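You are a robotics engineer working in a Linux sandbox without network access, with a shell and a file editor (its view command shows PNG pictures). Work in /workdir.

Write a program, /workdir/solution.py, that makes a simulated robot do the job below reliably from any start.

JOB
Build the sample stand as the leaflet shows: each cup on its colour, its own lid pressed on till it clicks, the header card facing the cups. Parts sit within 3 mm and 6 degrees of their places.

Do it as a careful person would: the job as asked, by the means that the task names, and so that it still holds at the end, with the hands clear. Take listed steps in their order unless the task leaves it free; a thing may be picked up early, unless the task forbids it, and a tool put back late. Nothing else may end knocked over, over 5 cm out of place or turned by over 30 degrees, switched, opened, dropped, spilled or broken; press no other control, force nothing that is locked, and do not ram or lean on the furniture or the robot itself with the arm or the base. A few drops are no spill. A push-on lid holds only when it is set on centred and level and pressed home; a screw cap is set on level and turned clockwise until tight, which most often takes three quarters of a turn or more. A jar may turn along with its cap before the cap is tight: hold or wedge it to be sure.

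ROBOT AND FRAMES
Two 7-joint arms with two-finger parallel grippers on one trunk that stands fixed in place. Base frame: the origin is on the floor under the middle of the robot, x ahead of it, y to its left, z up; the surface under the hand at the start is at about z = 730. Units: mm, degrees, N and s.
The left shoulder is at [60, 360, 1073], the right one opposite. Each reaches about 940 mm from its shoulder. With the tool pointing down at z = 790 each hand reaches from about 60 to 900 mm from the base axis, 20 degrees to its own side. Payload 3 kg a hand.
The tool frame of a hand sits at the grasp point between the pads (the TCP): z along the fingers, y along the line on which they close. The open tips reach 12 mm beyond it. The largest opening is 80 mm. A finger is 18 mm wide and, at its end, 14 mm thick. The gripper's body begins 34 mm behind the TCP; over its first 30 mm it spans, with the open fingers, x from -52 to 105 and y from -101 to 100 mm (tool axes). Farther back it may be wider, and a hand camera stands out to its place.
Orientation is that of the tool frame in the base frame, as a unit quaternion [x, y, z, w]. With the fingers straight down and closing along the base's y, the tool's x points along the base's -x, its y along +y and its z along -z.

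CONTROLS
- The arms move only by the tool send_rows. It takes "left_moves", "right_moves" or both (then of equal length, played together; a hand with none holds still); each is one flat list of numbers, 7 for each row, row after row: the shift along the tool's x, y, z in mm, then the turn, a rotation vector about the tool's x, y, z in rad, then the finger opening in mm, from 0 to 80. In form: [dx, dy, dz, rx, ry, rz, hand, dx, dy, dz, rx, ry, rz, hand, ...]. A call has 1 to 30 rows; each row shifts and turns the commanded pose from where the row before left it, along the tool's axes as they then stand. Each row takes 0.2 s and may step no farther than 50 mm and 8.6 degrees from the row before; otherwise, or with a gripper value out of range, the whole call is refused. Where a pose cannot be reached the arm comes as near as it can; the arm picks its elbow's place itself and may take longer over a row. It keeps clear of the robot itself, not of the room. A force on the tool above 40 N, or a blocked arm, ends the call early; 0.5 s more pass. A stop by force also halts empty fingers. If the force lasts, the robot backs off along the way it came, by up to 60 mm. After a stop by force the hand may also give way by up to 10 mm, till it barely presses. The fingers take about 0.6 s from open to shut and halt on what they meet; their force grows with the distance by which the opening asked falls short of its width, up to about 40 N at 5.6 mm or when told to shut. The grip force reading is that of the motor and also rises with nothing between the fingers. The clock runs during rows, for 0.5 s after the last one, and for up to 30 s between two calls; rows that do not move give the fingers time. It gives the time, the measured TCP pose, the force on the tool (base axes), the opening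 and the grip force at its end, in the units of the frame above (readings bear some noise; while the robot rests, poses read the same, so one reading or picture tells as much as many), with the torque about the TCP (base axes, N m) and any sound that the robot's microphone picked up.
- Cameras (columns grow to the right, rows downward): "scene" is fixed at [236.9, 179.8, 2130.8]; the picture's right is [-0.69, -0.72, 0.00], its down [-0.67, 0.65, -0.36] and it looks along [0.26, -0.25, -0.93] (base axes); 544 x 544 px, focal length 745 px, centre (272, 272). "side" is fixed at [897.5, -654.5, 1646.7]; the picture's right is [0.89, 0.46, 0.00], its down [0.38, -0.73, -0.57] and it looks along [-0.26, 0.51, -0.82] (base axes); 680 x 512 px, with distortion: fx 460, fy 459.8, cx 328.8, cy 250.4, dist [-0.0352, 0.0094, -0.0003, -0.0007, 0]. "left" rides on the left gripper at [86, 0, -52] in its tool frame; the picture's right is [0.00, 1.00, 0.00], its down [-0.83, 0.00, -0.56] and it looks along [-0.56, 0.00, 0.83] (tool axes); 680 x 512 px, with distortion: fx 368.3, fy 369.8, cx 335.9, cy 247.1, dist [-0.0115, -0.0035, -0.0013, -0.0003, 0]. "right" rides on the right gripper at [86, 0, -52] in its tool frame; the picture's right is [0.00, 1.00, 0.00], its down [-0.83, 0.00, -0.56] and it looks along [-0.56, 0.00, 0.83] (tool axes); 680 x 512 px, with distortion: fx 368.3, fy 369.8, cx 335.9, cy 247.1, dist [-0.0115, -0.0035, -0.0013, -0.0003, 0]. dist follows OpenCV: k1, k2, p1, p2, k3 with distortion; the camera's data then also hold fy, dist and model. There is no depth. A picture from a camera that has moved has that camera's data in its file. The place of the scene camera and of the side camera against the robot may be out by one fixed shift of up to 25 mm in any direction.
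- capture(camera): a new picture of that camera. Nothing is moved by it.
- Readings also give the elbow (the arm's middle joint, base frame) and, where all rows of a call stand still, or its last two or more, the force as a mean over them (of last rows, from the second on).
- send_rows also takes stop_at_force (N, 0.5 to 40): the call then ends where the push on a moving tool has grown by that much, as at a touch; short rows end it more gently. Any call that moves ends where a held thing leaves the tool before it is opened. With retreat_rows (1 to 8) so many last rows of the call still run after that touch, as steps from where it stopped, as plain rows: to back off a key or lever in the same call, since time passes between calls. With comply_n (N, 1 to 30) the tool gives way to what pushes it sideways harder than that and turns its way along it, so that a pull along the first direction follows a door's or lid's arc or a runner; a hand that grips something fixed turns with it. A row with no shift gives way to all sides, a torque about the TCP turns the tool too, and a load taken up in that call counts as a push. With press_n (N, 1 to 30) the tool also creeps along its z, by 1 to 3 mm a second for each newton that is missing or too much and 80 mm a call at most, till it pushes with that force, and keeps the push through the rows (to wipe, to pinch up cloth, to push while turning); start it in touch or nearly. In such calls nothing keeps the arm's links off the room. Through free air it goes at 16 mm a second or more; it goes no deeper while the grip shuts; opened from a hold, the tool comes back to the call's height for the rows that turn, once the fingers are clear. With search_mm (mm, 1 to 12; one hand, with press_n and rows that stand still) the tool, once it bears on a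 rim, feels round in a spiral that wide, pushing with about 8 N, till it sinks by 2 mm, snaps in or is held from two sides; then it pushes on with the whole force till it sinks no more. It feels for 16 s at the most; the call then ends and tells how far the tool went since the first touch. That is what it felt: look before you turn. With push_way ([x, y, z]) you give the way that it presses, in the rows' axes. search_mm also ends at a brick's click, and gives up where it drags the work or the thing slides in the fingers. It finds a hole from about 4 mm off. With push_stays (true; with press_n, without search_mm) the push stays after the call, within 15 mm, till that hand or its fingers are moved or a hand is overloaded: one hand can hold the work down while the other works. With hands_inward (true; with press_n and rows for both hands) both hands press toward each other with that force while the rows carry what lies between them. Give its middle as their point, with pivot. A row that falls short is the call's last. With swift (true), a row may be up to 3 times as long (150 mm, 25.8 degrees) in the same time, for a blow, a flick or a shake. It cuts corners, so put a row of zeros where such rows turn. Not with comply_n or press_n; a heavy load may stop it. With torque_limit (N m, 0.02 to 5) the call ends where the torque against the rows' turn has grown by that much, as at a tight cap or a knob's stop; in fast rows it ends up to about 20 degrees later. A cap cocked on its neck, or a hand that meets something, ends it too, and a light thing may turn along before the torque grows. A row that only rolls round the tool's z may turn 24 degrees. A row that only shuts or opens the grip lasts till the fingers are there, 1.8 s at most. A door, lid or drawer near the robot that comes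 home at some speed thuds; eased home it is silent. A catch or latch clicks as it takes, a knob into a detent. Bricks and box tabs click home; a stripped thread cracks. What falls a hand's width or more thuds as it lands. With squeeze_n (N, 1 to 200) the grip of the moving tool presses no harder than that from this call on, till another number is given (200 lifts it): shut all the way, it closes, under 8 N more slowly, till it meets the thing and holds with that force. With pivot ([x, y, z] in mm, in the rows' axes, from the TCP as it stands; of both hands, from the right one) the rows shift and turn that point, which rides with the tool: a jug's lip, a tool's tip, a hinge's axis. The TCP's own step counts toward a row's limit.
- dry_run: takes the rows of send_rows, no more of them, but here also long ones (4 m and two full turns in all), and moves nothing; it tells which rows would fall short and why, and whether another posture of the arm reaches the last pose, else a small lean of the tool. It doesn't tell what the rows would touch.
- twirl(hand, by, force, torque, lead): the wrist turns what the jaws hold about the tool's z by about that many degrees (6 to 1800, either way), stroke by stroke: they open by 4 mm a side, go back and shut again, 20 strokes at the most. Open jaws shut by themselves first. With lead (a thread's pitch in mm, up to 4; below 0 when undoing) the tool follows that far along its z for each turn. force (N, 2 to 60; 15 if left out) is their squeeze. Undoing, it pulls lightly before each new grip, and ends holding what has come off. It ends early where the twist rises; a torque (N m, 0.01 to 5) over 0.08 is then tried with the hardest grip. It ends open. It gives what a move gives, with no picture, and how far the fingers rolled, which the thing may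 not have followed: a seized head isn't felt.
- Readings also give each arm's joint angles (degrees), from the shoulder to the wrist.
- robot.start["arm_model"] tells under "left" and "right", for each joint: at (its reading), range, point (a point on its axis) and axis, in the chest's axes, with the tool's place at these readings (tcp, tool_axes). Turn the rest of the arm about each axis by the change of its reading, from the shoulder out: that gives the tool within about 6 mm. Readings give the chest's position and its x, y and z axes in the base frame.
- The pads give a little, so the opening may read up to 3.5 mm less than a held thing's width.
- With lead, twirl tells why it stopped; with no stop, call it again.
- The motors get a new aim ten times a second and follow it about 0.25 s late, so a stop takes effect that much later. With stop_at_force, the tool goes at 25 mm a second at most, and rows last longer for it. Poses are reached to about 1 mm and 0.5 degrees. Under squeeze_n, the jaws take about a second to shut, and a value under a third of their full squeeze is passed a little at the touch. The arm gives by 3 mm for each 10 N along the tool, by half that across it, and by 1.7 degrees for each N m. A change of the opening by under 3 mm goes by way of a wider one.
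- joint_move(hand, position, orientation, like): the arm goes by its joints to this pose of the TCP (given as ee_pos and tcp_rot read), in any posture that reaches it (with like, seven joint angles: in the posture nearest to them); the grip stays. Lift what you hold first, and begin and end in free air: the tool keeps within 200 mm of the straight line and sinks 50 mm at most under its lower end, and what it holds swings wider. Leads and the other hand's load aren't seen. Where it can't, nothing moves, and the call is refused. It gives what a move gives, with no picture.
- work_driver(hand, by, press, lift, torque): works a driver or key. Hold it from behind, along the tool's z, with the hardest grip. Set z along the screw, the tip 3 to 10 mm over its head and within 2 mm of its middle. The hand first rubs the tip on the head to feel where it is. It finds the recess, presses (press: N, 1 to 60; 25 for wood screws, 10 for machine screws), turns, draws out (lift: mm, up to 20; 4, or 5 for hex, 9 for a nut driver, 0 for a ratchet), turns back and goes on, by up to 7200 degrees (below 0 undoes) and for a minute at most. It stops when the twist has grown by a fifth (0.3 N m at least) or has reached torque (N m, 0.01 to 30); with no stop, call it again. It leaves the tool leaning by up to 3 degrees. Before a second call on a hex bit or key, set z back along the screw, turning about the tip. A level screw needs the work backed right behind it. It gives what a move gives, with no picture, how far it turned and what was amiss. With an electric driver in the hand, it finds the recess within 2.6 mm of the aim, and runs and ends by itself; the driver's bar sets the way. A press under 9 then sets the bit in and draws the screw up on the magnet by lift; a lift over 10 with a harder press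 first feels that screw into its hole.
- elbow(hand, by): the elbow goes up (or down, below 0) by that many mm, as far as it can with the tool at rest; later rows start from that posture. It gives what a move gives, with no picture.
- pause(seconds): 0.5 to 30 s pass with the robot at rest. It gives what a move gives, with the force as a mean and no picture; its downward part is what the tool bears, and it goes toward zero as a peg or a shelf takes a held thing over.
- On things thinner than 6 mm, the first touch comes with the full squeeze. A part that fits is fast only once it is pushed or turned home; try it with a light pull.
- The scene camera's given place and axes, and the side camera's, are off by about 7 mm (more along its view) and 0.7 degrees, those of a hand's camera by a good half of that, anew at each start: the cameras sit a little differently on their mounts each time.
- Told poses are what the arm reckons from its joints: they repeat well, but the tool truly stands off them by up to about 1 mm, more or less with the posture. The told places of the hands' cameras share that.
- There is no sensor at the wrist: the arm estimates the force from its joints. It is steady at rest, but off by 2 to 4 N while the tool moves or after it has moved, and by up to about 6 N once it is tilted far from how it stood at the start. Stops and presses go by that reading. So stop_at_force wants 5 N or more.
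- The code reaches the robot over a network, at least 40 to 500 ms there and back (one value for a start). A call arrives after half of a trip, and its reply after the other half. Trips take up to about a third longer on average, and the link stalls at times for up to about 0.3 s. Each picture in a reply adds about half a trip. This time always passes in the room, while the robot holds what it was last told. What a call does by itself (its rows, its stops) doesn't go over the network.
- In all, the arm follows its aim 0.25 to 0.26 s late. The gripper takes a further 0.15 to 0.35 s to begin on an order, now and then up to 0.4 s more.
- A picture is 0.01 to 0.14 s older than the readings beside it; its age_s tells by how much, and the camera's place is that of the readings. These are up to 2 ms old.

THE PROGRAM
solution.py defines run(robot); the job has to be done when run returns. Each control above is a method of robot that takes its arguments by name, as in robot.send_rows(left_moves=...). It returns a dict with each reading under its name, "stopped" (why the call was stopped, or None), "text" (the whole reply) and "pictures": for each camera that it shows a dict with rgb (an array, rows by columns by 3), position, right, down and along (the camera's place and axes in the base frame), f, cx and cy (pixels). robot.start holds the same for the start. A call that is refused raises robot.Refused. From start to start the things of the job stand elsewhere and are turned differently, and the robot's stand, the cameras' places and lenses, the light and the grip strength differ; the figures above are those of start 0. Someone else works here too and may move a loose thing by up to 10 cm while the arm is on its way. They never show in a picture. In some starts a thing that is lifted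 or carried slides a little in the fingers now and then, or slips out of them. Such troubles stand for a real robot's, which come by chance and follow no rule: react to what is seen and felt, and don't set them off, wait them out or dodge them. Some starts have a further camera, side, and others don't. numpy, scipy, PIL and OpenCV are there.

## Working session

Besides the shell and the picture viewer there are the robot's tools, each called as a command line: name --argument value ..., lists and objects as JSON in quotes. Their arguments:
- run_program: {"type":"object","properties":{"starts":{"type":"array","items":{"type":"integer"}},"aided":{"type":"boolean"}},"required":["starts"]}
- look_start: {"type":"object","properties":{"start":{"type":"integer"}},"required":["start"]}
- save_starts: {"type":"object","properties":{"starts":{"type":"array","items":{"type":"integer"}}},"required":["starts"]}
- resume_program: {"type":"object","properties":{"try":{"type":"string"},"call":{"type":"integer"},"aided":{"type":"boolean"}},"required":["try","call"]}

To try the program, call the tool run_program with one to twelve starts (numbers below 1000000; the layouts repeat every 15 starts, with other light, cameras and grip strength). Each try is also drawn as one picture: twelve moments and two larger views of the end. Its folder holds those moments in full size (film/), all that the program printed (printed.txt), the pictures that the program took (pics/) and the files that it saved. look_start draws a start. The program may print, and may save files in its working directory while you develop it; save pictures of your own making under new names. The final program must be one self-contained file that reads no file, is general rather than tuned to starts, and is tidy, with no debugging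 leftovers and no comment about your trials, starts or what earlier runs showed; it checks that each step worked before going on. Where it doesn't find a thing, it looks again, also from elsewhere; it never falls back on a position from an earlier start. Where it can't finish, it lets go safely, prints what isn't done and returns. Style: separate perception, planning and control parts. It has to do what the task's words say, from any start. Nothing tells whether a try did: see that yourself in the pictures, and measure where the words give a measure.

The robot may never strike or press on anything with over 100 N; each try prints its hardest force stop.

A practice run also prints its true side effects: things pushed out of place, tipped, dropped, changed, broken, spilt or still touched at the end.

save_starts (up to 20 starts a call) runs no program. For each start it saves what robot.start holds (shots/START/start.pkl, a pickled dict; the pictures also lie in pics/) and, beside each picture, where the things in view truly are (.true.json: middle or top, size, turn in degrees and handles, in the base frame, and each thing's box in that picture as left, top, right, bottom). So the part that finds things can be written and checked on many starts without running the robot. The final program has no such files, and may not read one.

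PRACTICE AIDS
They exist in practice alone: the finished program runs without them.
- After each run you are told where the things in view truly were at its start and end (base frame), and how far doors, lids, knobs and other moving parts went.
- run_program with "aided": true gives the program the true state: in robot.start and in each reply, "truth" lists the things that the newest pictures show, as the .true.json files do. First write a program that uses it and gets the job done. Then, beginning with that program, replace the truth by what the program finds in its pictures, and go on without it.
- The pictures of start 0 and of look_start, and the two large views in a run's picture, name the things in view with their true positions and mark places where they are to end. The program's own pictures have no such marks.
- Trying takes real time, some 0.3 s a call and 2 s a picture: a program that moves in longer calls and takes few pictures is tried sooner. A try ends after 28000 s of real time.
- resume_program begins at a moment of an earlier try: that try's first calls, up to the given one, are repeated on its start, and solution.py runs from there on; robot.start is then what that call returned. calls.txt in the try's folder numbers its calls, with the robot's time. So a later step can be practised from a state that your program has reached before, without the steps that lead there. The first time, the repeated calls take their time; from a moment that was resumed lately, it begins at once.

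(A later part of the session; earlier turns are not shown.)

```bash
cd /workdir; cat src/d_detect.py src/b_parts.py
```

```text
# ======================================================================================
# Perception: finding the parts
# ======================================================================================

WORK_AREA = np.array([[270, -640], [1000, 640]])
ON_TABLE = (4, 4, FIXED, FIXED, FIXED, 5)
STANDING = (3, 3, 0.4, FIXED, FIXED, 3)
STAND_AT_REST = (1, 1, 0.4, 0.03, 0.03, 0.2)
PLAY = (0.8, 0.8, FIXED, FIXED, FIXED, 0.3)
SIDE_PLAY = (0.8, FIXED, FIXED, FIXED, FIXED, FIXED)
SEATED = (1.5, 1.5, 0.5, 0.6, 0.6, 1)
IN_HAND = (0.5, 0.3, 3, 0.5, 3, 0.5)
SOFT_IN_HAND = (0.05, 0.3, 3, 0.5, 0.5, FIXED)


def learn_table_tint(camera, pictures, level):
    """The mat is the commonest colour in the middle of the table."""
    spots = lattice(range(370, 830, 12), range(-400, 400, 12), [level])
    hues = []
    for picture in pictures:
        pixels, inside = picture.project(spots)
        hues.append(sample(picture.hues, pixels[inside]))
    hues = np.vstack(hues)
    tint = np.median(hues, axis=0)
    for width in (0.12, 0.06, 0.04):
        tint = np.median(hues[np.abs(hues - tint)[:, :2].max(1) < width], axis=0)
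    camera.table_tint = tint


def paint_match(picture, shape, poses, blind, occlusion=False):
    """For each pose and each of the shape's patches: the shares of its spots that are seen with the
    right and with a wrong colour."""
    poses = np.asarray(poses)
    right, wrong = [], []
    for tint, spots, wanted in shape.patches:
        if occlusion:
            spots = spots[shape.faces(spots, apply(inverse(poses[0]), picture.eye))]
        pixels, seen = picture.project(spots @ poses[:, :3, :3].transpose(0, 2, 1) + poses[:, None, :3, 3])
        seen &= ~lookup(blind, pixels)
        agrees = (lookup(picture.tints, pixels) & BIT[tint] > 0) == wanted
        right.append((seen & agrees).sum(1) / max(len(spots), 3))
        wrong.append((seen & ~agrees).sum(1) / max(len(spots), 3))
    return np.transpose(right), np.transpose(wrong)


def paint_score(picture, shape, poses, blind, occlusion=False):
    right, wrong = paint_match(picture, shape, poses, blind, occlusion)
    return (right - wrong).mean(1)


def blobs(picture, tint, blind, level):
    """The middles and areas, on a level plane, of the picture's patches of one tint."""
    mask = ((picture.tints & BIT[tint] > 0) & ~blind).astype(np.uint8)
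    mask = cv2.morphologyEx(mask, cv2.MORPH_OPEN, np.ones((3, 3), np.uint8))
    mask = cv2.morphologyEx(mask, cv2.MORPH_CLOSE, np.ones((3, 3), np.uint8))
    for contour in cv2.findContours(mask, cv2.RETR_LIST, cv2.CHAIN_APPROX_SIMPLE)[0]:
        if cv2.contourArea(contour) > 70:
            moments = cv2.moments(cv2.convexHull(picture.on_level(contour, level)[:, :2].astype(np.float32)))
            middle = np.array([moments['m10'], moments['m01']]) / max(moments['m00'], 1.0)
            if np.all((middle > WORK_AREA[0]) & (middle < WORK_AREA[1])):
                yield middle, moments['m00']


def guesses(thing, views, level, count):
    """The poses on the table at which patches of colour suggest the thing, the likeliest first."""
    shape, found = thing.shape, []
    turns = np.array([turn('z', yaw) for yaw in np.arange(0, max(shape.period, 1), min(15, 350 / thing.radius))])
    for picture, blind in views:
        patches = {}
        for tint, point, area in shape.marks:
            if (tint, point[2]) not in patches:
                patches[tint, point[2]] = list(blobs(picture, tint, blind, level + point[2]))
            for middle, size in patches[tint, point[2]]:
                if 0.35 < size / area < 2.6:
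                    poses = shift(*middle, level) @ turns @ shift(*-point[:2])
                    scores = paint_score(picture, shape, poses, blind)
                    found.append((scores.max(), poses[scores.argmax()]))
    rated = []
    for _, pose in sorted(found, key=lambda guess: -guess[0])[:40]:
        rated.append((sum(max(0.0, paint_score(p, shape, [pose], blind)[0]) ** 2 for p, blind in views), pose))
    kept = []
    for _, pose in sorted(rated, key=lambda guess: -guess[0]):
        if all(gap(pose, other)[0] > 18 or (shape.period == 360 and gap(pose, other)[1] > 90) for other in kept):
            kept.append(pose)
    return kept[:count]


def centre_on_paint(thing, pose, views):
    """Moves a pose over the table to where the thing's colours agree best with the pictures."""
    views = [(p, blind) for p, blind in views if paint_match(p, thing.shape, [pose], blind)[0].mean() > 0.2]
    for step in (4.0, 1.5):
        yaws = np.arange(-2, 3) * min(3 * step, 60 * step / thing.radius) if thing.shape.period else [0]
        moves = sorted(lattice(step * np.arange(-2, 3), step * np.arange(-2, 3), yaws), key=np.linalg.norm)
        poses = [pose @ flat(x, y, 0, yaw) for x, y, yaw in moves]
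        scores = np.zeros(len(poses))
        for picture, blind in views:
            scores += np.maximum(paint_score(picture, thing.shape, poses, blind, True), 0) ** 2
        pose = poses[scores.argmax()]
    return pose


def support(thing, pose, picture, blind, others):
    """From 0 to 1: how well a picture bears out this pose, by colours and by edges."""
    right, wrong = (shares[0] for shares in paint_match(picture, thing.shape, [pose], blind, True))
    seen = right + wrong
    outline = Outline(picture, thing.shape, pose, others)
    if seen.mean() < 0.3 or len(outline) < 20:
        return 0.0
    colours = right[seen > 0.2] / seen[seen > 0.2]
    edges = outline.match(pose, 2.5).hit.mean()
    colours = (colours.mean() + np.quantile(colours, thing.shape.doubtful)) / 2
    return seen.mean() * np.clip((colours - 0.6) / 0.35, 0, 1) * np.clip((edges - 0.35) / 0.5, 0, 1)


def known(things, itself=None):
    return [(t.shape, t.pose) for t in things if t is not itself and t.pose is not None]


def views_of(pictures, others):
    """Each picture with the pixels that the fingers or other things take up."""
    return [(picture, picture.silhouette([(picture.fingers, picture.hand), *others])) for picture in pictures]


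def leans(shape, pose):
    return [pose @ turn('x', angle) for angle in np.arange(-4, 5) * shape.slack / 2] if shape.slack else [pose]


def examine(thing, pose, views, others):
    """Fits a rough pose on the table to the nearest views. Returns their support and the pose."""
    views = [(p, blind) for p, blind in views if paint_score(p, thing.shape, [pose], blind, True)[0] > 0.15]
    views = sorted(views, key=lambda view: np.linalg.norm(view[0].eye - pose[:3, 3]))[:4]
    pictures = [picture for picture, _ in views]
    pose = snap(thing.shape, leans(thing.shape, pose), pictures, grid(4.8, 0.8), others)
    pose = refine(thing.shape, pose, pictures, ON_TABLE, others, (3.5, 3, 2.5, 2)).pose
    return sum(support(thing, pose, p, blind, others) for p, blind in views), pose


def find(thing, pictures, things, level):
    """The pose on the table that the pictures support best, and that support."""
    others = known(things, thing)
    views = views_of(pictures, others)
    poses = [centre_on_paint(thing, pose, views) for pose in guesses(thing, views, level + thing.shape.stand, 4)]
    found = [examine(thing, pose, views, others) for pose in (thing.pose, *poses) if pose is not None]
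    return max(found, key=lambda entry: entry[0], default=(0.0, None))


def confirm(thing, pose, pictures, others, spread):
    """Fits a pose that is known to a few mm to close pictures."""
    fits = [refine(thing.shape, start, pictures, spread, others)
            for start in (pose, snap(thing.shape, leans(thing.shape, pose), pictures, grid(2.4, 0.4), others))]
    return max(fits, key=lambda fit: fit.agreement)


def follow(stand, picture, others):
    """Fits the stand to a close picture. A push at one end may have shifted and turned it."""
    fit = confirm(stand, stand.pose, [picture], others, STAND_AT_REST)
    if not fit.good(0.85):
        pivot = shift(*picture.hand[:3, 3])
        turns = [pivot @ turn('z', yaw) @ inverse(pivot) @ stand.pose for yaw in np.arange(-4, 4.1, 0.5)]
        start = snap(stand.shape, turns, [picture], grid(12, 0.75), others)
        pushed = refine(stand.shape, start, [picture], STAND_AT_REST, others)
        if pushed.good(fit.agreement + 0.05):
            fit = pushed
    return fit


def fit_in_hand(shape, held, picture, others, spread):
    """The pose in the tool frame of a shape between the fingers, where it may have slid or swung."""
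    hand = picture.hand
    fit = refine(shape, hand @ held, [picture], spread, others, (8, 6, 4, 3, 2, 2), hand)
    if not fit.good(0.65, 0):
        swings = [hand @ turn('y', spread[4] * step) @ held for step in sorted(range(-8, 9), key=abs)]
        slides = lattice(spread[0] * np.arange(-12, 12.1, 1.5), np.arange(-4, 30, 0.6), [0]) @ [hand[:3, 0], -UP, UP]
        slid = refine(shape, snap(shape, swings, [picture], slides, others), [picture], spread, others, (6, 4, 3, 2, 2), hand)
        if slid.good(fit.agreement + 0.1):
            fit = slid
    return Fit(inverse(hand) @ fit.pose, fit.agreement, fit.points)


class Surroundings:
    """All that stands about besides the parts (leaflet, wall, the neighbours' things), as a height map.
    Space is free where a picture shows the bare table or a part behind it."""

    CELL = 8.0

    def __init__(self, pictures, things, level):
        self.origin = np.array([200.0, -760.0, level])
        count = np.array([112, 190, 42])
        floor = self.origin + self.CELL * lattice(range(count[0]), range(count[1]), [0])
        filled = np.ones((count[2], len(floor)), bool)
        for picture in pictures:
            sight = self._free_sight(picture, things)
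            for layer, cells in enumerate(filled):
                open_cells = np.flatnonzero(cells)
                points = floor[open_cells] + [0, 0, layer * self.CELL]
                pixels, inside = picture.project(points)
                cells[open_cells[inside & (np.linalg.norm(points - picture.eye, axis=1) < lookup(sight, pixels))]] = False
        self.heights = self.CELL * np.cumprod(filled, axis=0).sum(0).reshape(count[:2])
        self._limit_heights()
        solid = self.CELL * np.arange(count[2]) < self.heights[..., None]
        self.room = self.CELL * (ndimage.distance_transform_edt(~solid) - 0.5)

    @staticmethod
    def _free_sight(picture, things):
        """For each pixel, how far its ray is known to meet none of the surroundings."""
        sight = np.where(picture.tints & (BIT['mat'] | BIT['side table']) > 0, 750, 0).astype(np.float32)
        for thing in things:
            if thing.pose is not None:
                behind = 40 if thing.kind == 'card' else thing.radius + 20
                sight[picture.silhouette([(thing.shape, thing.pose)])] = np.linalg.norm(thing.middle - picture.eye) + behind
        sight = cv2.erode(cv2.dilate(sight, np.ones((3, 3))), np.ones((7, 7)))
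        _, labels, stats, _ = cv2.connectedComponentsWithStats((sight > 0).astype(np.uint8))
        sight[(stats[labels, cv2.CC_STAT_AREA] < 0.04 * sight.size) | picture.silhouette([(picture.fingers, picture.hand)])] = 0
        return sight

    def _limit_heights(self):
        """The pictures only bound the heights. Wide things are leaflets that lean back to the wall; the rest is low."""
        free = ndimage.binary_opening(self.heights == 0, np.ones((2, 2)))
        rows = np.arange(len(free))[:, None]
        front = np.maximum.accumulate(np.where(free, rows, -1), axis=0)
        heights = np.where((front >= 0) & ndimage.binary_opening(self.heights > 0, np.ones((2, 2))), self.heights, 0.0)
        wide = ndimage.binary_opening(ndimage.maximum_filter1d(heights > 0, 6, axis=0), np.ones((1, 32))) & (heights > 0)
        ramp = 1.8 * self.CELL * np.cumsum(np.maximum.accumulate(wide, axis=0), axis=0) - 10
        self.heights = np.where(ramp > 0, ramp, np.minimum(heights, 72))
        self.heights[np.flatnonzero(free.sum(1) > 20).max():] = np.inf

    def distance(self, points):
        cells = (points - self.origin) / self.CELL
        return ndimage.map_coordinates(self.room, cells.T, order=1, mode='nearest')

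# ======================================================================================
# The kit: each part's shape in its own frame, with z up from its underside
# ======================================================================================

COLOURS = ('yellow', 'green', 'red', 'blue', 'black')
DOT_X = dict(zip(COLOURS, (-132.15, -74.05, -11.25, 55.3, 124.6)))
DOT_RADIUS = dict(zip(COLOURS, (18.9, 20.7, 22.8, 23.4, 23.9)))
HOLE_RADIUS = dict(zip(COLOURS, (18.1, 19.9, 22.0, 22.7, 23.3)))
CUP_HEIGHT = dict(zip(COLOURS, (42.0, 47.0, 50.0, 56.0, 64.0)))
CUP_RADIUS = dict(zip(COLOURS, (20.4, 22.7, 25.0, 26.4, 28.0)))
CUP_FOOT = dict(zip(COLOURS, (15.0, 16.85, 18.7, 19.5, 20.1)))
LID_RADIUS = dict(zip(COLOURS, (21.9, 24.2, 26.7, 27.9, 29.5)))
LID_HEIGHT, LID_SKIRT, LID_OVERLAP = 13.9, 5.2, 4.0
BASE_TOP, ROW_Y, MORTISE_X, MORTISE_FLOOR = 21.9, -6.95, 175.95, 10.2
SLOT_Y, SLOT_FLOOR = 34.1, 10.0
SHOULDER, UPRIGHT_HEIGHT, CROSS_HOLE_Z = 27.6, 54.7, 42.1
SHELF_THICKNESS = 8.8
SHELF_TOP = MORTISE_FLOOR + SHOULDER + SHELF_THICKNESS
PEG_SIDE, PEG_HALF = 8.8, 27.9
CARD_HEIGHT, CARD_BAND, CARD_SEAT = 114.5, 57.0, 6.1
HOLDER_HALF, HOLDER_TOP = 25.0, 21.0


def span(half, middle=0.0):
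    return middle - half, middle + half


def base_shape():
    shape = Shape(4.0)
    pockets = [(span(9.5, x), span(24.5, ROW_Y), MORTISE_FLOOR) for x in span(MORTISE_X)]
    pockets.append((span(80.85), span(2.95, SLOT_Y), SLOT_FLOOR))
    shape.outline(span(197.85), span(46.85), (BASE_TOP,))
    for colour in COLOURS:
        shape.circle(DOT_X[colour], ROW_Y, BASE_TOP, DOT_RADIUS[colour])
        shape.paint(colour, ring(DOT_RADIUS[colour] - 5, BASE_TOP, 8, DOT_X[colour], ROW_Y))
        if colour != 'black':
            shape.mark(colour, (DOT_X[colour], ROW_Y, BASE_TOP), np.pi * DOT_RADIUS[colour] ** 2)
    shape.paint('wood', lattice(range(-180, 181, 30), (-39, 25, 42), [BASE_TOP]))
    shape.spacing = 2.0
    for xs, ys, _ in pockets:
        shape.outline(xs, ys, (BASE_TOP,))
    shape.solid(Convex.box(span(197.85), span(46.85), (0, BASE_TOP)),
                *(Convex.box(xs, ys, (floor, BASE_TOP + 3)) for xs, ys, floor in pockets))
    return shape


def shelf_shape():
    shape = Shape(3.0)
    faces, through = (0, SHELF_THICKNESS), (-3, SHELF_THICKNESS + 3)
    shape.outline(span(194.85), span(28.9), faces)
    hollows = []
    for x in span(MORTISE_X):
        shape.outline(span(10.0, x), span(11.5), faces)
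        hollows.append(Convex.box(span(10.0, x), span(11.5), through))
    for colour in COLOURS:
        for z in faces:
            shape.circle(DOT_X[colour], 0, z, HOLE_RADIUS[colour], 40)
        hollows.append(Convex.cone(DOT_X[colour], 0, through, [HOLE_RADIUS[colour]] * 2, outer=True))
        shape.mark('shaded mat', (DOT_X[colour], 0, SHELF_THICKNESS / 2), 0.9 * np.pi * HOLE_RADIUS[colour] ** 2)
    shape.solid(Convex.box(span(194.85), span(28.9), faces), *hollows)
    webs = [-157, -104, -44, 22, 90, 157]
    shape.paint('shelf', lattice(webs, (-24, -12, 0, 12, 24), [SHELF_THICKNESS]))
    shape.paint('shelf', lattice(span(184), span(21), [SHELF_THICKNESS]))
    shape.paint('shelf', np.vstack([ring(HOLE_RADIUS[c] - 6, 6, 6, DOT_X[c]) for c in COLOURS]), False)
    shape.paint('shelf', np.r_[lattice(webs, span(37), [0]), lattice(span(205), (-15, 0, 15), [0])], False)
    return shape


def upright_shape():
    shape = Shape(1.8, 180)
    thick, foot, tenon = 8.8, 23.75, 10.85
    profile = [(-foot, 0), (foot, 0), (foot, SHOULDER), (tenon, SHOULDER), (tenon, UPRIGHT_HEIGHT),
               (-tenon, UPRIGHT_HEIGHT), (-tenon, SHOULDER), (-foot, SHOULDER)]
    for a, b in zip(profile, profile[1:] + profile[:1]):
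        shape.line((-thick, *a), (thick, *a))
        for x in span(thick):
            shape.line((x, *a), (x, *b))
    for y in span(tenon):
        shape.outline(span(5.3), (y,), span(5.25, CROSS_HOLE_Z))
    shape.solid(Convex.box(span(thick), span(foot), (0, SHOULDER)))
    shape.solid(Convex.box(span(thick), span(tenon), (0, UPRIGHT_HEIGHT)),
                Convex.box(span(5.3), span(tenon + 3), span(5.25, CROSS_HOLE_Z)))
    shape.paint('wood', lattice(span(6.5), (-21, -15, 15, 21), [SHOULDER]))
    shape.paint('wood', lattice(span(6.5), (-8, 0, 8), [UPRIGHT_HEIGHT]))
    shape.paint('wood', np.r_[lattice(span(thick), (-20, 0, 20), [5]), lattice(span(6), span(foot), [5])])
    shape.paint('table', np.r_[lattice(span(15), (-20, 0, 20), [0]), lattice(span(6), span(30), [0])])
    shape.mark('wood', (0, 0, 25), 1700)
    return shape


def peg_shape():
    shape = Shape(1.3, 180)
    half, nose, straight = PEG_SIDE / 2, 3.2, PEG_HALF - 3.1
    for x, z in itertools.product((-1, 1), repeat=2):
        shape.line((x * half, -straight, half + z * half), (x * half, straight, half + z * half))
        for y in (-1, 1):
            shape.line((x * half, y * straight, half + z * half), (x * nose, y * PEG_HALF, half + z * nose))
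    for y in span(PEG_HALF):
        shape.outline(span(nose), (y,), span(nose, half))
    shape.solid(Convex.box(span(half), span(straight), (0, PEG_SIDE)))
    shape.solid(Convex.box(span(nose), span(PEG_HALF), span(nose, half)))
    shape.paint('peg', lattice(span(2), range(-24, 25, 6), [PEG_SIDE]))
    shape.paint('table', np.r_[lattice(span(11), (-24, -12, 0, 12, 24), [0]), lattice(span(2), span(34), [0])])
    shape.mark('peg', (0, 0, half), 620)
    return shape


def cup_wall(colour, z):
    """The radius of a cup's wall at a height."""
    return np.interp(z, (0, CUP_HEIGHT[colour] - 2.5), (CUP_FOOT[colour], CUP_RADIUS[colour] - 1.4))


def cup_shape(colour):
    shape = Shape(2.5, 0)
    height, radius = CUP_HEIGHT[colour], CUP_RADIUS[colour]
    for z in (0, 0.355 * height, 0.662 * height):
        shape.circle(0, 0, z, cup_wall(colour, z), 40)
    shape.tube(height - 0.9, radius - 0.95, 0.95)
    shape.cone((0, height - 2.5), (CUP_FOOT[colour], cup_wall(colour, height)))
    shape.paint('paper', np.r_[ring(radius - 3.5, height, 16), ring(radius / 2, height, 6)])
    shape.paint('ink' if colour == 'black' else colour, ring(cup_wall(colour, 0.18 * height), 0.18 * height, 24))
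    shape.paint('table', ring(radius + 8, 0, 16))
    shape.mark('paper', (0, 0, height - 2), np.pi * radius ** 2)
    return shape


def lid_shape(colour):
    shape = Shape(2.5, 0)
    radius = LID_RADIUS[colour]
    neck, crown = radius - 3.45, radius - 4.15
    for z, r in ((0, radius), (LID_SKIRT, radius), (LID_SKIRT, neck), (LID_HEIGHT, crown)):
        shape.circle(0, 0, z, r, 56)
    shape.cone((0, LID_SKIRT), (radius, radius))
    shape.cone((LID_SKIRT, LID_HEIGHT), (neck, crown))
    shape.paint(colour, np.r_[ring(crown - 1.5, LID_HEIGHT, 16), ring(crown / 2, LID_HEIGHT, 6)])
    shape.paint('table', ring(radius + 6, 0, 16))
    shape.mark(colour, (0, 0, LID_HEIGHT / 2), np.pi * radius ** 2)
    return shape


def card_shape():
    """The header card; its print faces -y."""
    shape = Shape(3.0, stand=CARD_SEAT)
    shape.slack = 2.0
    size = span(79.7), span(2.5), (0, CARD_HEIGHT)
    shape.outline(*size)
    shape.line((-79.7, -2.5, CARD_BAND), (79.7, -2.5, CARD_BAND))
    shape.solid(Convex.box(*size))
    shape.paint('teal', lattice(range(-75, 76, 25), [-2.5], (CARD_BAND + 4, CARD_HEIGHT - 4)))
    shape.paint('pale', lattice(range(-75, 76, 25), [-2.5], (CARD_BAND - 5, 34)))
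    shape.paint('teal', lattice(span(87), [-2.5], (65, 85, 105)), False)
    shape.paint('wood', lattice((-34, -17, 0, 17, 34), (-15, -8), [HOLDER_TOP - CARD_SEAT]))
    shape.mark('teal', (0, -2.5, (CARD_BAND + CARD_HEIGHT) / 2), 11000)
    shape.mark('wood', (0, -14, 10), 3000)
    return shape


def holder_shape():
    """The wooden foot in which the card stands at first."""
    shape = Shape(2.5)
    blocks = [(span(HOLDER_HALF), (0, CARD_SEAT))] + [((y * 3.0, y * 19.0), (CARD_SEAT, HOLDER_TOP)) for y in (-1, 1)]
    for ys, zs in blocks:
        shape.outline(span(39.9), ys, zs)
        shape.solid(Convex.box(span(39.9), ys, zs))
    return shape


def finger_shape(opening):
    """The two fingers in the tool frame, with the edges that the hand's own camera sees."""
    shape = Shape(1.0)
    front, tip, heel = 9.6, 9.4, -4.8
    for side in (-1, 1):
        face, inner, back, outer = (side * (opening / 2 + y) for y in (-0.5, 2.5, 8.85, 13.6))
        shape.line((front, inner, tip), (front, back, tip))
        shape.line((front, back, tip - 1), (front, back, heel))
        shape.line((front, outer, tip - 2), (front, outer, heel))
        shape.line((-front, inner, heel), (-front, back, heel))
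        shape.line((-front, back, heel), (front, back, heel))
        shape.solid(Convex.box(span(9.8), (face, outer + side), (heel - 0.5, 11)))
        shape.solid(Convex.box(span(11), (back - side, side * (opening / 2 + 27)), (-36, heel)))
    return shape


@dataclass(eq=False)
class Thing:
    """A part with the pose at which it was last seen, or None while that is not known."""
    kind: str
    shape: Shape
    colour: str = ''
    pose: np.ndarray = None
    seat: np.ndarray = None

    def __post_init__(self):
        corners = self.shape.corners()
        self.centre = (corners.min(0) + corners.max(0)) / 2
        self.radius = np.linalg.norm(corners - self.centre, axis=1).max()

    def __str__(self):
        return f'{self.colour} {self.kind}'.strip()

    @property
    def middle(self):
        return apply(self.pose, self.centre)
```

```bash
cd /workdir; cat src/a_geom.py src/c_vision.py
```

```text
"""Builds the cup sample stand: uprights, shelf, pegs, cups, lids and header card.

Units are mm, degrees, N and s. A pose is a 4 x 4 matrix in the robot's base frame.
"""
import itertools
import re
from collections import Counter
from contextlib import suppress
from dataclasses import dataclass, replace
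from functools import cached_property

import cv2
import numpy as np
from scipy import ndimage, sparse
from scipy.spatial.transform import Rotation


# ======================================================================================
# Geometry
# ======================================================================================

UP = np.array([0.0, 0.0, 1.0])


def shift(x=0.0, y=0.0, z=0.0):
    pose = np.eye(4)
    pose[:3, 3] = x, y, z
    return pose


def turn(axis, degrees):
    a, b = {'x': (1, 2), 'y': (2, 0), 'z': (0, 1)}[axis]
    c, s = np.cos(np.radians(degrees)), np.sin(np.radians(degrees))
    pose = np.eye(4)
    pose[a, a], pose[a, b], pose[b, a], pose[b, b] = c, -s, s, c
    return pose


def flat(x, y, z, yaw=0.0):
    return shift(x, y, z) @ turn('z', yaw)


def twist(v):
    """The pose of a shift v[:3] with a rotation vector v[3:] in degrees."""
    pose = shift(*v[:3])
    pose[:3, :3] = cv2.Rodrigues(np.radians(np.asarray(v[3:], float)))[0]
    return pose


def untwist(pose):
    return np.r_[pose[:3, 3], Rotation.from_matrix(pose[:3, :3]).as_rotvec(degrees=True)]


def inverse(pose):
    out = np.eye(4)
    out[:3, :3] = pose[:3, :3].T
    out[:3, 3] = -pose[:3, :3].T @ pose[:3, 3]
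    return out


def apply(pose, points):
    return np.asarray(points, float) @ pose[:3, :3].T + pose[:3, 3]


def yaw_of(pose):
    return np.degrees(np.arctan2(pose[1, 0] - pose[0, 1], pose[0, 0] + pose[1, 1]))


def tilt_of(pose):
    return np.degrees(np.arccos(np.clip(pose[2, 2], -1, 1)))


def wrap(degrees, period=360.0):
    return (degrees + period / 2) % period - period / 2


def gap(a, b):
    """Distance and angle between two poses."""
    v = untwist(inverse(a) @ b)
    return np.linalg.norm(v[:3]), np.linalg.norm(v[3:])


def ring(radius, z, count, x=0.0, y=0.0):
    angles = np.arange(count) * 2 * np.pi / count
    return np.c_[x + radius * np.cos(angles), y + radius * np.sin(angles), np.full(count, z)]


def lattice(xs, ys, zs):
    return np.array(list(itertools.product(xs, ys, zs)), float)


class Convex:
    """A convex solid: the points p with normals @ p <= offsets."""

    def __init__(self, normals, offsets, corners):
        self.normals, self.offsets = np.array(normals, float), np.array(offsets, float)
        self.corners = np.array(corners, float)

    @classmethod
    def box(cls, xs, ys, zs):
        lo, hi = np.array([sorted(xs), sorted(ys), sorted(zs)]).T
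        return cls(np.r_[np.eye(3), -np.eye(3)], np.r_[hi, -lo], lattice(xs, ys, zs))

    @classmethod
    def cone(cls, x, y, zs, radii, outer=False, sides=24):
        """A cut cone as a prism, drawn inside the circle or, with outer, round it."""
        around = ring(1, 0, sides)[:, :2]
        r0, r1 = np.array(radii) * (1.0 if outer else np.cos(np.pi / sides))
        slope = (r1 - r0) / (zs[1] - zs[0])
        scale = 1 / np.hypot(1, slope)
        normals = np.r_[np.c_[around, np.full(sides, -slope)] * scale, [[0, 0, 1], [0, 0, -1]]]
        offsets = np.r_[(around @ [x, y] + r0 - slope * zs[0]) * scale, zs[1], -zs[0]]
        corners = np.vstack([ring(r, z, sides, x, y) for r, z in zip(radii, zs)])
        return cls(normals, offsets, corners)

    def moved(self, pose):
        normals = self.normals @ pose[:3, :3].T
        return Convex(normals, self.offsets + normals @ pose[:3, 3], apply(pose, self.corners))

    def crossing(self, points, rays, grow):
        """The stretch of t in which points + t * rays lies in the solid, grown by so much."""
        room = self.offsets + grow - points @ self.normals.T
        rate = rays @ self.normals.T
        t = room / np.where(np.abs(rate) < 1e-9, 1e-9, rate)
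        leaving = rate > -1e-9
        return np.where(leaving, -np.inf, t).max(1), np.where(leaving, t, np.inf).min(1)

    def distance(self, points):
        """A lower bound of the distance from the solid, below zero inside it."""
        return (points @ self.normals.T - self.offsets).max(-1)


class Shape:
    """A thing's solids with their hollows, and the edges and colours that a picture shows of it.
    It looks the same after a turn by its period (0 if it is round), and stands so high above the table.
    A doubtful share of its patches of colour may look wrong, and it may lean by its slack about its x."""

    def __init__(self, spacing=2.0, period=360, stand=0.0):
        self.spacing, self.period, self.stand = spacing, period, stand
        self.doubtful, self.slack = 0.0, 0.0
        self.solids, self.cones, self.tubes, self.patches, self.marks = [], [], [], [], []
        self.points, self.tangents = np.zeros((0, 3)), np.zeros((0, 3))

    def paint(self, tint, spots, wanted=True):
        """Spots that show this tint or, if it is not wanted, anything else."""
        self.patches.append((tint, np.array(list(spots), float), wanted))

    def mark(self, tint, point, area):
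        """A patch of colour by which the thing can be picked out."""
        self.marks.append((tint, np.array(point, float), area))

    def solid(self, body, *hollows):
        self.solids.append((body, hollows))

    def line(self, a, b):
        a, b = np.array(a, float), np.array(b, float)
        length = np.linalg.norm(b - a)
        count = max(2, int(length / self.spacing + 0.37))
        inset = min(1.2, length / 4) / length
        self.points = np.r_[self.points, a + np.linspace(inset, 1 - inset, count)[:, None] * (b - a)]
        self.tangents = np.r_[self.tangents, np.tile((b - a) / length, (count, 1))]

    def outline(self, xs, ys, zs):
        """The edges of a box, or of a rectangle where one of the spans is a single value."""
        for a, b in itertools.combinations(itertools.product(xs, ys, zs), 2):
            if np.count_nonzero(np.subtract(a, b)) == 1:
                self.line(a, b)

    def circle(self, x, y, z, radius, count=48):
        self.points = np.r_[self.points, ring(radius, z, count, x, y)]
        self.tangents = np.r_[self.tangents, np.cross([0, 0, 1], ring(1, 0, count))]

    def cone(self, zs, radii, *hollows):
        self.solid(Convex.cone(0, 0, zs, radii), *hollows)
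        self.cones.append((zs, radii))

    def tube(self, z, radius, thickness):
        """A rolled rim."""
        core = Shape()
        core.circle(0, 0, z, radius, 56)
        self.tubes.append((core, thickness))

    def edges(self, eye):
        """Edge points and tangents, with the silhouettes of round bodies as seen from the eye, and which
        of them belong to a rim: those run so that the bright rim is always on the same side."""
        points, tangents = [self.points], [self.tangents]
        for core, thickness in self.tubes:
            across = np.cross(core.tangents, eye - core.points)
            across *= thickness / np.linalg.norm(across, axis=1, keepdims=True)
            points += [core.points + across, core.points - across]
            tangents += [core.tangents, -core.tangents]
        first, last = len(self.points), sum(map(len, points))
        for (z0, z1), (r0, r1) in self.cones:
            level = r0 + (r1 - r0) / (z1 - z0) * (eye[2] - z0)
            spread = np.arccos(np.clip(level / max(np.hypot(*eye[:2]), 1e-6), -1, 1))
            for angle in np.arctan2(eye[1], eye[0]) + np.array([spread, -spread]):
                a, b = (np.array([r * np.cos(angle), r * np.sin(angle), z]) for r, z in ((r0, z0), (r1, z1)))
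                steps = np.linspace(0.15, 0.85, max(2, int((z1 - z0) / self.spacing + 0.37)))
                points.append(a + steps[:, None] * (b - a))
                tangents.append(np.tile((b - a) / np.linalg.norm(b - a), (len(steps), 1)))
        index = np.arange(sum(map(len, points)))
        return np.vstack(points), np.vstack(tangents), (index >= first) & (index < last)

    def faces(self, points, eye):
        """Which points on or by the shape the eye sees, and not at a grazing angle."""
        rays = (eye - points) / np.linalg.norm(eye - points, axis=1, keepdims=True)
        return ~self.hides(points, eye, -0.4) & (self.distance(points + 6 * rays) > 2.2)

    def hides(self, points, eye, grow=-0.08):
        """Which of the points (in the shape's frame) lie behind the shape for the eye."""
        rays = eye - points
        hidden = np.zeros(len(points), bool)
        for body, hollows in self.solids:
            enter, leave = body.crossing(points, rays, grow)
            enter, leave = np.maximum(enter, 0), np.minimum(leave, 1)
            hit = np.flatnonzero((enter < leave) & ~hidden)
            for hollow in hollows:
                first, last = hollow.crossing(points[hit], rays[hit], -grow)
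                hit = hit[(first > enter[hit]) | (last < leave[hit])]
            hidden[hit] = True
        return hidden

    def distance(self, points):
        return np.min([body.distance(points) for body, _ in self.solids], axis=0)

    def corners(self):
        return np.vstack([body.corners for body, _ in self.solids] + [core.points for core, _ in self.tubes])


class Group(Shape):
    """Shapes that are fixed to each other, given as (shape, pose) pairs."""

    def __init__(self, members):
        super().__init__()
        self.members, self.doubtful = members, 0.3 if len(members) > 1 else 0.0
        for shape, pose in members:
            for body, hollows in shape.solids:
                self.solid(body.moved(pose), *(hollow.moved(pose) for hollow in hollows))
            for tint, point, area in shape.marks:
                self.mark(tint, apply(pose, point), area)
        for shape, pose in members:
            for tint, spots, wanted in shape.patches:
                spots = apply(pose, spots)
                spots = spots[~self.hides(spots, np.array([0, 0, 3000]), -0.4)]
                if wanted and tint != 'table' and len(spots) > 4:
                    self.paint(tint, spots)

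    def edges(self, eye):
        found = []
        for shape, pose in self.members:
            points, tangents, rims = shape.edges(apply(inverse(pose), eye))
            found.append((apply(pose, points), tangents @ pose[:3, :3].T, rims))
        return [np.concatenate(column) for column in zip(*found)]


class Squeezed(Shape):
    """A soft shape, pressed together along its y to a share of its width."""

    def __init__(self, shape, share):
        super().__init__()
        self.shape, self.scale = shape, np.array([1.0, share, 1.0])

    def edges(self, eye):
        points, tangents, rims = self.shape.edges(eye / self.scale)
        return points * self.scale, tangents * self.scale, rims

    def hides(self, points, eye, grow=-0.08):
        return self.shape.hides(points / self.scale, eye / self.scale, grow)

# ======================================================================================
# Perception: pictures, and fitting shapes to their edges
# ======================================================================================

FIXED = 1e-3

# Ranges of log(red / green), log(blue / green) and log(brightness), each less that of the table's mat.
TINTS = {
    'mat': ((-0.06, 0.055), (-0.07, 0.055), (-1.3, 0.5)),
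    'shaded mat': ((-0.08, 0.10), (-0.09, 0.08), (-1.3, 0.5)),
    'side table': ((0.19, 0.27), (-0.085, -0.01), (-0.5, 0.7)),
    'wood': ((0.29, 0.70), (-0.50, -0.13), (-1.7, 1.0)),
    'shelf': ((0.16, 0.36), (-0.26, -0.03), (0.1, 1.3)),
    'peg': ((0.20, 0.64), (-0.14, 0.12), (-1.7, 0.1)),
    'paper': ((0.09, 0.27), (-0.03, 0.14), (-1.0, 1.3)),
    'pale': ((0.09, 0.27), (-0.10, 0.06), (-0.5, 1.3)),
    'teal': ((-0.40, -0.06), (0.03, 0.30), (-2.0, -0.3)),
    'yellow': ((0.15, 0.60), (-2.00, -0.48), (-1.7, 1.3)),
    'green': ((-1.00, -0.16), (-0.80, -0.11), (-2.0, 0.8)),
    'red': ((0.70, 2.00), (-0.35, 0.25), (-2.0, 0.8)),
    'blue': ((-1.00, -0.08), (0.33, 1.20), (-2.0, 0.8)),
    'black': ((0.02, 0.27), (0.03, 0.26), (-3.0, -0.2)),
    'ink': ((-0.15, 0.27), (-0.15, 0.30), (-3.5, -1.05)),
}
BIT = {tint: 1 << index for index, tint in enumerate(TINTS)}
BIT['table'] = BIT['shaded mat'] | BIT['side table']


class Camera:
    """What is known of one hand's camera."""

    def __init__(self):
        self.mounts = []
        self.correction = np.eye(4)
        self.table_tint = None

    @property
    def told_mount(self):
        return twist(np.median(self.mounts, axis=0))


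class Picture:
    """One picture of a hand camera."""

    def __init__(self, data, camera, tool, opening):
        self.camera, self.opening = camera, opening
        self.told = shift(*data['position'])
        self.told[:3, :3] = Rotation.from_matrix(np.array([data['right'], data['down'], data['along']]).T).as_matrix()
        camera.mounts.append(untwist(inverse(tool) @ self.told))
        self.tool = self.told @ inverse(camera.told_mount)
        self.nudge = np.eye(4)
        self.focal = np.array([data['f'], data.get('fy', data['f'])])
        self.centre = np.array([data['cx'], data['cy']]) - 0.4
        self.distortion = np.array(data.get('dist', np.zeros(5)), float)
        self.rgb = np.asarray(data['rgb'])
        self.smooth = cv2.GaussianBlur(self.rgb.astype(np.float32), (0, 0), 0.8)
        self.size = np.array(self.rgb.shape[1::-1])
        self.grain = np.median(np.linalg.norm(self.smooth[::4, 1:] - self.smooth[::4, :-1], axis=2))
        self.fingers = finger_shape(opening)

    @property
    def pose(self):
        return self.told @ self.nudge @ self.camera.correction

    @property
    def eye(self):
        return self.pose[:3, 3]

    @property
    def hand(self):
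        """The pose of the tool that carries the camera."""
        return self.told @ self.nudge @ inverse(self.told) @ self.tool

    def project(self, points):
        """Pixels of points in the base frame, and whether they lie in the picture."""
        local = apply(inverse(self.pose), points)
        depth = np.maximum(local[..., 2], 1.0)
        x, y = (np.clip(local[..., i] / depth, -1.5, 1.5) for i in (0, 1))
        k1, k2, p1, p2, k3 = self.distortion
        r2 = x * x + y * y
        radial = 1 + r2 * (k1 + r2 * (k2 + r2 * k3))
        bent = np.stack([x * radial + 2 * p1 * x * y + p2 * (r2 + 2 * x * x),
                         y * radial + p1 * (r2 + 2 * y * y) + 2 * p2 * x * y], -1)
        pixels = bent * self.focal + self.centre
        return pixels, (local[..., 2] > 20) & np.all((pixels > 4) & (pixels < self.size - 5), axis=-1)

    def on_level(self, pixels, z):
        """Where the rays through these pixels meet a level plane."""
        matrix = np.array([[self.focal[0], 0, self.centre[0]], [0, self.focal[1], self.centre[1]], [0, 0, 1]])
        plain = cv2.undistortPoints(np.array(pixels, float).reshape(-1, 1, 2), matrix, self.distortion)[:, 0]
        rays = np.c_[plain, np.ones(len(plain))] @ self.pose[:3, :3].T
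        return self.eye + rays * (z - self.eye[2]) / np.minimum(rays[:, 2:], -1e-3)

    @cached_property
    def hues(self):
        red, green, blue = cv2.split(cv2.GaussianBlur(self.smooth, (0, 0), 1.0) + 4)
        return np.log(np.dstack([red / green, blue / green, (red + green + blue) / 3]))

    @cached_property
    def tints(self):
        """For each pixel, one bit for each tint that it may be."""
        hues = self.hues - self.camera.table_tint.astype(np.float32)
        bits = np.zeros(self.rgb.shape[:2], np.uint16)
        for tint, ranges in TINTS.items():
            bits[cv2.inRange(hues, *np.array(ranges).T) > 0] |= BIT[tint]
        return bits

    def silhouette(self, pairs):
        """The pixels that these (shape, pose) pairs take up."""
        mask = np.zeros(self.rgb.shape[:2], np.uint8)
        for shape, pose in pairs:
            for body, _ in shape.solids:
                corners = apply(pose, body.corners)
                if apply(inverse(self.pose), corners)[:, 2].max() > 20:
                    cv2.fillConvexPoly(mask, cv2.convexHull(self.project(corners)[0].round().astype(np.int32)), 1)
        return cv2.dilate(mask, np.ones((5, 5), np.uint8)) > 0

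    def covered(self, points, others, grow=0.6):
        """Which points lie behind the fingers or behind other (shape, pose) pairs."""
        hidden = np.zeros(len(points), bool)
        for shape, pose in [(self.fingers, self.hand), *others]:
            into = inverse(pose)
            free = np.flatnonzero(~hidden)
            hidden[free] = shape.hides(apply(into, points[free]), apply(into, self.eye), grow)
        return hidden


def lookup(image, pixels):
    columns, rows = (np.clip(pixels[..., i].round().astype(int), 0, image.shape[1 - i] - 1) for i in (0, 1))
    return image[rows, columns]


def sample(image, pixels):
    pixels = np.asarray(pixels, np.float32)
    flat_pixels = pixels.reshape(-1, 2)
    padded = np.resize(flat_pixels, (-(-len(flat_pixels) // 1024), 1024, 2))
    values = cv2.remap(image, padded, None, cv2.INTER_LINEAR, borderMode=cv2.BORDER_REPLICATE)
    return values.reshape(-1, *image.shape[2:])[:len(flat_pixels)].reshape(pixels.shape[:-1] + image.shape[2:])


class Outline:
    """The edge points of a shape that a picture should show."""

    def __init__(self, picture, shape, pose, others=(), own_fingers=False):
        self.picture = picture
        eye = apply(inverse(pose), picture.eye)
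        points, tangents, rims = shape.edges(eye)
        keep = np.flatnonzero(picture.project(apply(pose, points))[1])
        if not own_fingers:
            keep = keep[~shape.hides(points[keep], eye)]
            keep = keep[~picture.covered(apply(pose, points[keep]), others)]
        self.points, self.tangents, self.rims = points[keep], tangents[keep], rims[keep]

    def __len__(self):
        return len(self.points)

    def place(self, pose):
        """The points in the base frame, their pixels, and the edges' normals in the picture."""
        points = apply(pose, self.points)
        pixels = self.picture.project(points)[0]
        along = self.picture.project(points + 0.2 * self.tangents @ pose[:3, :3].T)[0] - pixels
        along /= np.linalg.norm(along, axis=1, keepdims=True) + 1e-9
        return points, pixels, np.c_[-along[:, 1], along[:, 0]]

    def match(self, pose, reach):
        """Looks across each edge, so many pixels to either side, for the edge in the picture."""
        picture = self.picture
        points, pixels, normals = self.place(pose)
        steps = np.arange(-reach - 1, reach + 1.01, 0.5)
        across = pixels[:, None] + steps[:, None] * normals[:, None]
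        along = np.c_[normals[:, 1], -normals[:, 0]][:, None]
        profile = np.mean([sample(picture.smooth, across + k * along) for k in (-1.6, 0, 1.6)], axis=0)
        change = profile[:, 2:] - profile[:, :-2]
        slope = np.linalg.norm(change, axis=2) * ~(self.rims[:, None] & (change.sum(2) > 0))
        steps = steps[1:-1]
        peaks = np.zeros_like(slope)
        peaks[:, 1:-1] = slope[:, 1:-1] * ((slope[:, 1:-1] >= slope[:, 2:]) & (slope[:, 1:-1] > slope[:, :-2]))
        floor = 1.3 * picture.grain + 0.012 * profile.mean((1, 2))
        contrast = np.maximum(peaks / floor[:, None] - 1, 0)
        best = np.argmax(np.sqrt(np.minimum(contrast, 8)) * np.exp(-(steps / reach) ** 2), axis=1)
        rows, best = np.arange(len(best)), best.clip(1, len(steps) - 2)
        before, peak, after = (slope[rows, best + k] for k in (-1, 0, 1))
        error = steps[best] + np.clip(0.25 * (before - after) / np.minimum(before - 2 * peak + after, -1e-6), -0.3, 0.3)
        certainty = np.clip(contrast[rows, best] / 2, 0, 1)

        local = apply(inverse(picture.pose), points)
        scaled = normals * picture.focal / local[:, 2:]
        pull = np.c_[scaled, -(scaled * local[:, :2]).sum(1) / local[:, 2]] @ picture.pose[:3, :3].T
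        weight = certainty / (1 + (error / (0.25 * reach)) ** 2) ** 2
        return Matches(points, pull, error, weight, (certainty > 0.15) & (np.abs(error) < 1.0))


@dataclass
class Matches:
    """Edge points with their offsets in pixels, and the pixels per mm by which a shift moves them."""
    points: np.ndarray
    pull: np.ndarray
    error: np.ndarray
    weight: np.ndarray
    hit: np.ndarray

    def jacobian(self, frame):
        """How the offsets answer to a small twist of the points in this frame."""
        pull = self.pull @ frame[:3, :3]
        return np.c_[pull, np.radians(np.cross(apply(inverse(frame), self.points), pull))]


@dataclass
class Fit:
    pose: np.ndarray
    agreement: float
    points: int

    def good(self, agreement=0.55, points=25):
        return self.agreement >= agreement and self.points >= points


def edge_score(outline, pose, moves):
    """How well the outline lies on the picture's edges after each of these shifts."""
    picture = outline.picture
    points, pixels, normals = outline.place(pose)
    pick = slice(None, None, max(1, len(points) // 160))
    points, pixels, normals, rims = points[pick], pixels[pick], normals[pick], outline.rims[pick]
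    rates = np.stack([picture.project(points + axis)[0] - pixels for axis in np.eye(3)])
    moved = pixels + np.tensordot(moves, rates, 1)
    ahead, behind = sample(picture.smooth, moved + 1.2 * normals), sample(picture.smooth, moved - 1.2 * normals)
    floor = 4 * picture.grain + 0.06 * (ahead + behind).mean(-1)
    step = np.linalg.norm(ahead - behind, axis=-1) / floor * ~(rims & ((ahead - behind).sum(-1) > 0))
    return (step ** 2 / (1 + step ** 2)).mean(1) * len(outline)


def grid(reach, step, axes=np.eye(3)[:2]):
    ticks = np.arange(-reach, reach + step / 2, step)
    return np.array(list(itertools.product(ticks, repeat=len(axes)))) @ axes


def snap(shape, poses, pictures, moves, others=()):
    """Of these poses, each with each of the shifts, the one that fits the pictures best."""
    best, best_score = poses[0], -1.0
    for pose in poses:
        outlines = [o for o in (Outline(p, shape, pose, others) for p in pictures) if len(o) > 8]
        if outlines:
            scores = sum(edge_score(o, pose, moves) for o in outlines) / (sum(map(len, outlines)) + 10)
            if scores.max() > best_score:
                best, best_score = shift(*moves[scores.argmax()]) @ pose, scores.max()
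    return best


def refine(shape, pose, pictures, spread, others=(), reaches=(5, 3.5, 2.5, 2, 2), frame=None):
    """Fits a pose to the pictures' edges. The spread (mm and degrees, in the frame, by default the
    shape's own) is how far each of its six freedoms is expected to be off."""
    frame = pose if frame is None else frame
    stiffness, change = 1 / np.square(np.hypot(spread, [0, 0, 0, shape.slack, 0, 0])), np.zeros(6)
    fitted, matches = pose, []
    for index, reach in enumerate(reaches):
        if index in (0, 2):
            outlines = [o for o in (Outline(p, shape, fitted, others) for p in pictures) if len(o) > 8]
        if not outlines:
            return Fit(pose, 0.0, 0)
        normal, drive = np.diag(stiffness), -stiffness * change
        matches = [outline.match(fitted, reach) for outline in outlines]
        for match in matches:
            jacobian = match.jacobian(frame @ twist(change))
            normal = normal + jacobian.T @ (jacobian * match.weight[:, None])
            drive = drive + jacobian.T @ (match.weight * match.error)
        change = change + np.linalg.solve(normal, drive)
        fitted = frame @ twist(change) @ inverse(frame) @ pose
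    hits = np.concatenate([match.hit for match in matches])
    return Fit(fitted, hits.mean(), len(hits))


def calibrate_on_fingers(camera, pictures):
    """Finds the camera's shift on its mount from where its pictures show the fingers."""
    def best_near(place, moves):
        camera.correction = shift(*place)
        scores = sum(edge_score(Outline(p, p.fingers, p.hand, own_fingers=True), p.hand, -moves @ p.pose[:3, :3].T)
                     for p in pictures)
        return scores.max(), place + moves[scores.argmax()]

    rough = [best_near(np.array([0, 0, depth]), grid(17, 0.6)) for depth in np.arange(-26.0, 26.1)]
    place = max(rough, key=lambda entry: entry[0])[1]
    camera.correction = shift(*best_near(place, grid(1.0, 0.2, np.eye(3)))[1])


def adjust(pictures, things, reaches=(6, 4, 3, 2, 2)):
    """Fits the cameras' mounts, the things on the table and the table's height to all pictures at once.
    Returns the change of that height."""
    cameras = list({id(p.camera): p.camera for p in pictures}.values())
    spreads = ([[5, 5, 5, 0.6, 0.6, 0.6]] * len(cameras) + [[0.35, 0.35, 0.35, 0.04, 0.04, 0.04]] * len(pictures)
               + [[5, 5, FIXED, FIXED, FIXED, 5]] * len(things) + [[FIXED, FIXED, 5, FIXED, FIXED, FIXED]])
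    stiffness = 1 / np.square(np.ravel(spreads))
    slot = {id(item): 6 * i + np.arange(6) for i, item in enumerate([*cameras, *pictures, *things, None])}
    change = np.zeros(len(stiffness))
    for item in cameras:
        change[slot[id(item)]] = untwist(item.correction)
    for item in pictures:
        change[slot[id(item)]] = untwist(item.nudge)
    for index, reach in enumerate(reaches):
        if index in (0, 2):
            outlines = [(None, Outline(p, p.fingers, p.hand, own_fingers=True)) for p in pictures]
            outlines += [(t, Outline(p, t.shape, t.pose, blockers(p, t.shape, t.pose, things, t)))
                         for p in pictures for t in things if p.project(t.pose[:3, 3])[1] or t.radius > 100]
        normal, drive = np.diag(stiffness), -stiffness * change
        for thing, outline in outlines:
            picture = outline.picture
            if len(outline) < 12:
                continue
            match = outline.match(picture.hand if thing is None else thing.pose, reach)
            blocks = [(picture.camera, -match.jacobian(picture.pose))]
            if thing is not None:
                blocks += [(picture, -match.jacobian(picture.told)), (thing, match.jacobian(thing.pose)),
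                           (None, match.jacobian(np.eye(4)))]
            columns = np.concatenate([slot[id(item)] for item, _ in blocks])
            jacobian = np.hstack([block for _, block in blocks])
            weight = match.weight * min(1.0, 150 / len(outline)) * (0.3 if thing is None else 1.0)
            normal[np.ix_(columns, columns)] += jacobian.T @ (jacobian * weight[:, None])
            drive[columns] += jacobian.T @ (weight * match.error)
        step = np.linalg.solve(normal, drive)
        change += step
        for item in cameras:
            item.correction = item.correction @ twist(step[slot[id(item)]])
        for item in pictures:
            item.nudge = item.nudge @ twist(step[slot[id(item)]])
        for item in things:
            item.pose = shift(z=step[-4]) @ item.pose @ twist(step[slot[id(item)]])
    return change[-4]


def blockers(picture, shape, pose, things, itself=None):
    """The (shape, pose) pairs of those things that may stand between the camera and a shape."""
    corners = shape.corners()
    middle = apply(pose, corners.mean(0)) - picture.eye
    distance = np.linalg.norm(middle)
    spread = np.arctan2(np.linalg.norm(corners - corners.mean(0), axis=1).max(), distance)
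    found = []
    for thing in things:
        if thing is not itself and thing.pose is not None:
            other = thing.middle - picture.eye
            angle = np.arccos(np.clip(other @ middle / np.linalg.norm(other) / distance, -1, 1))
            if angle < spread + np.arcsin(min(1.0, thing.radius / np.linalg.norm(other))):
                found.append((thing.shape, thing.pose))
    return found
```

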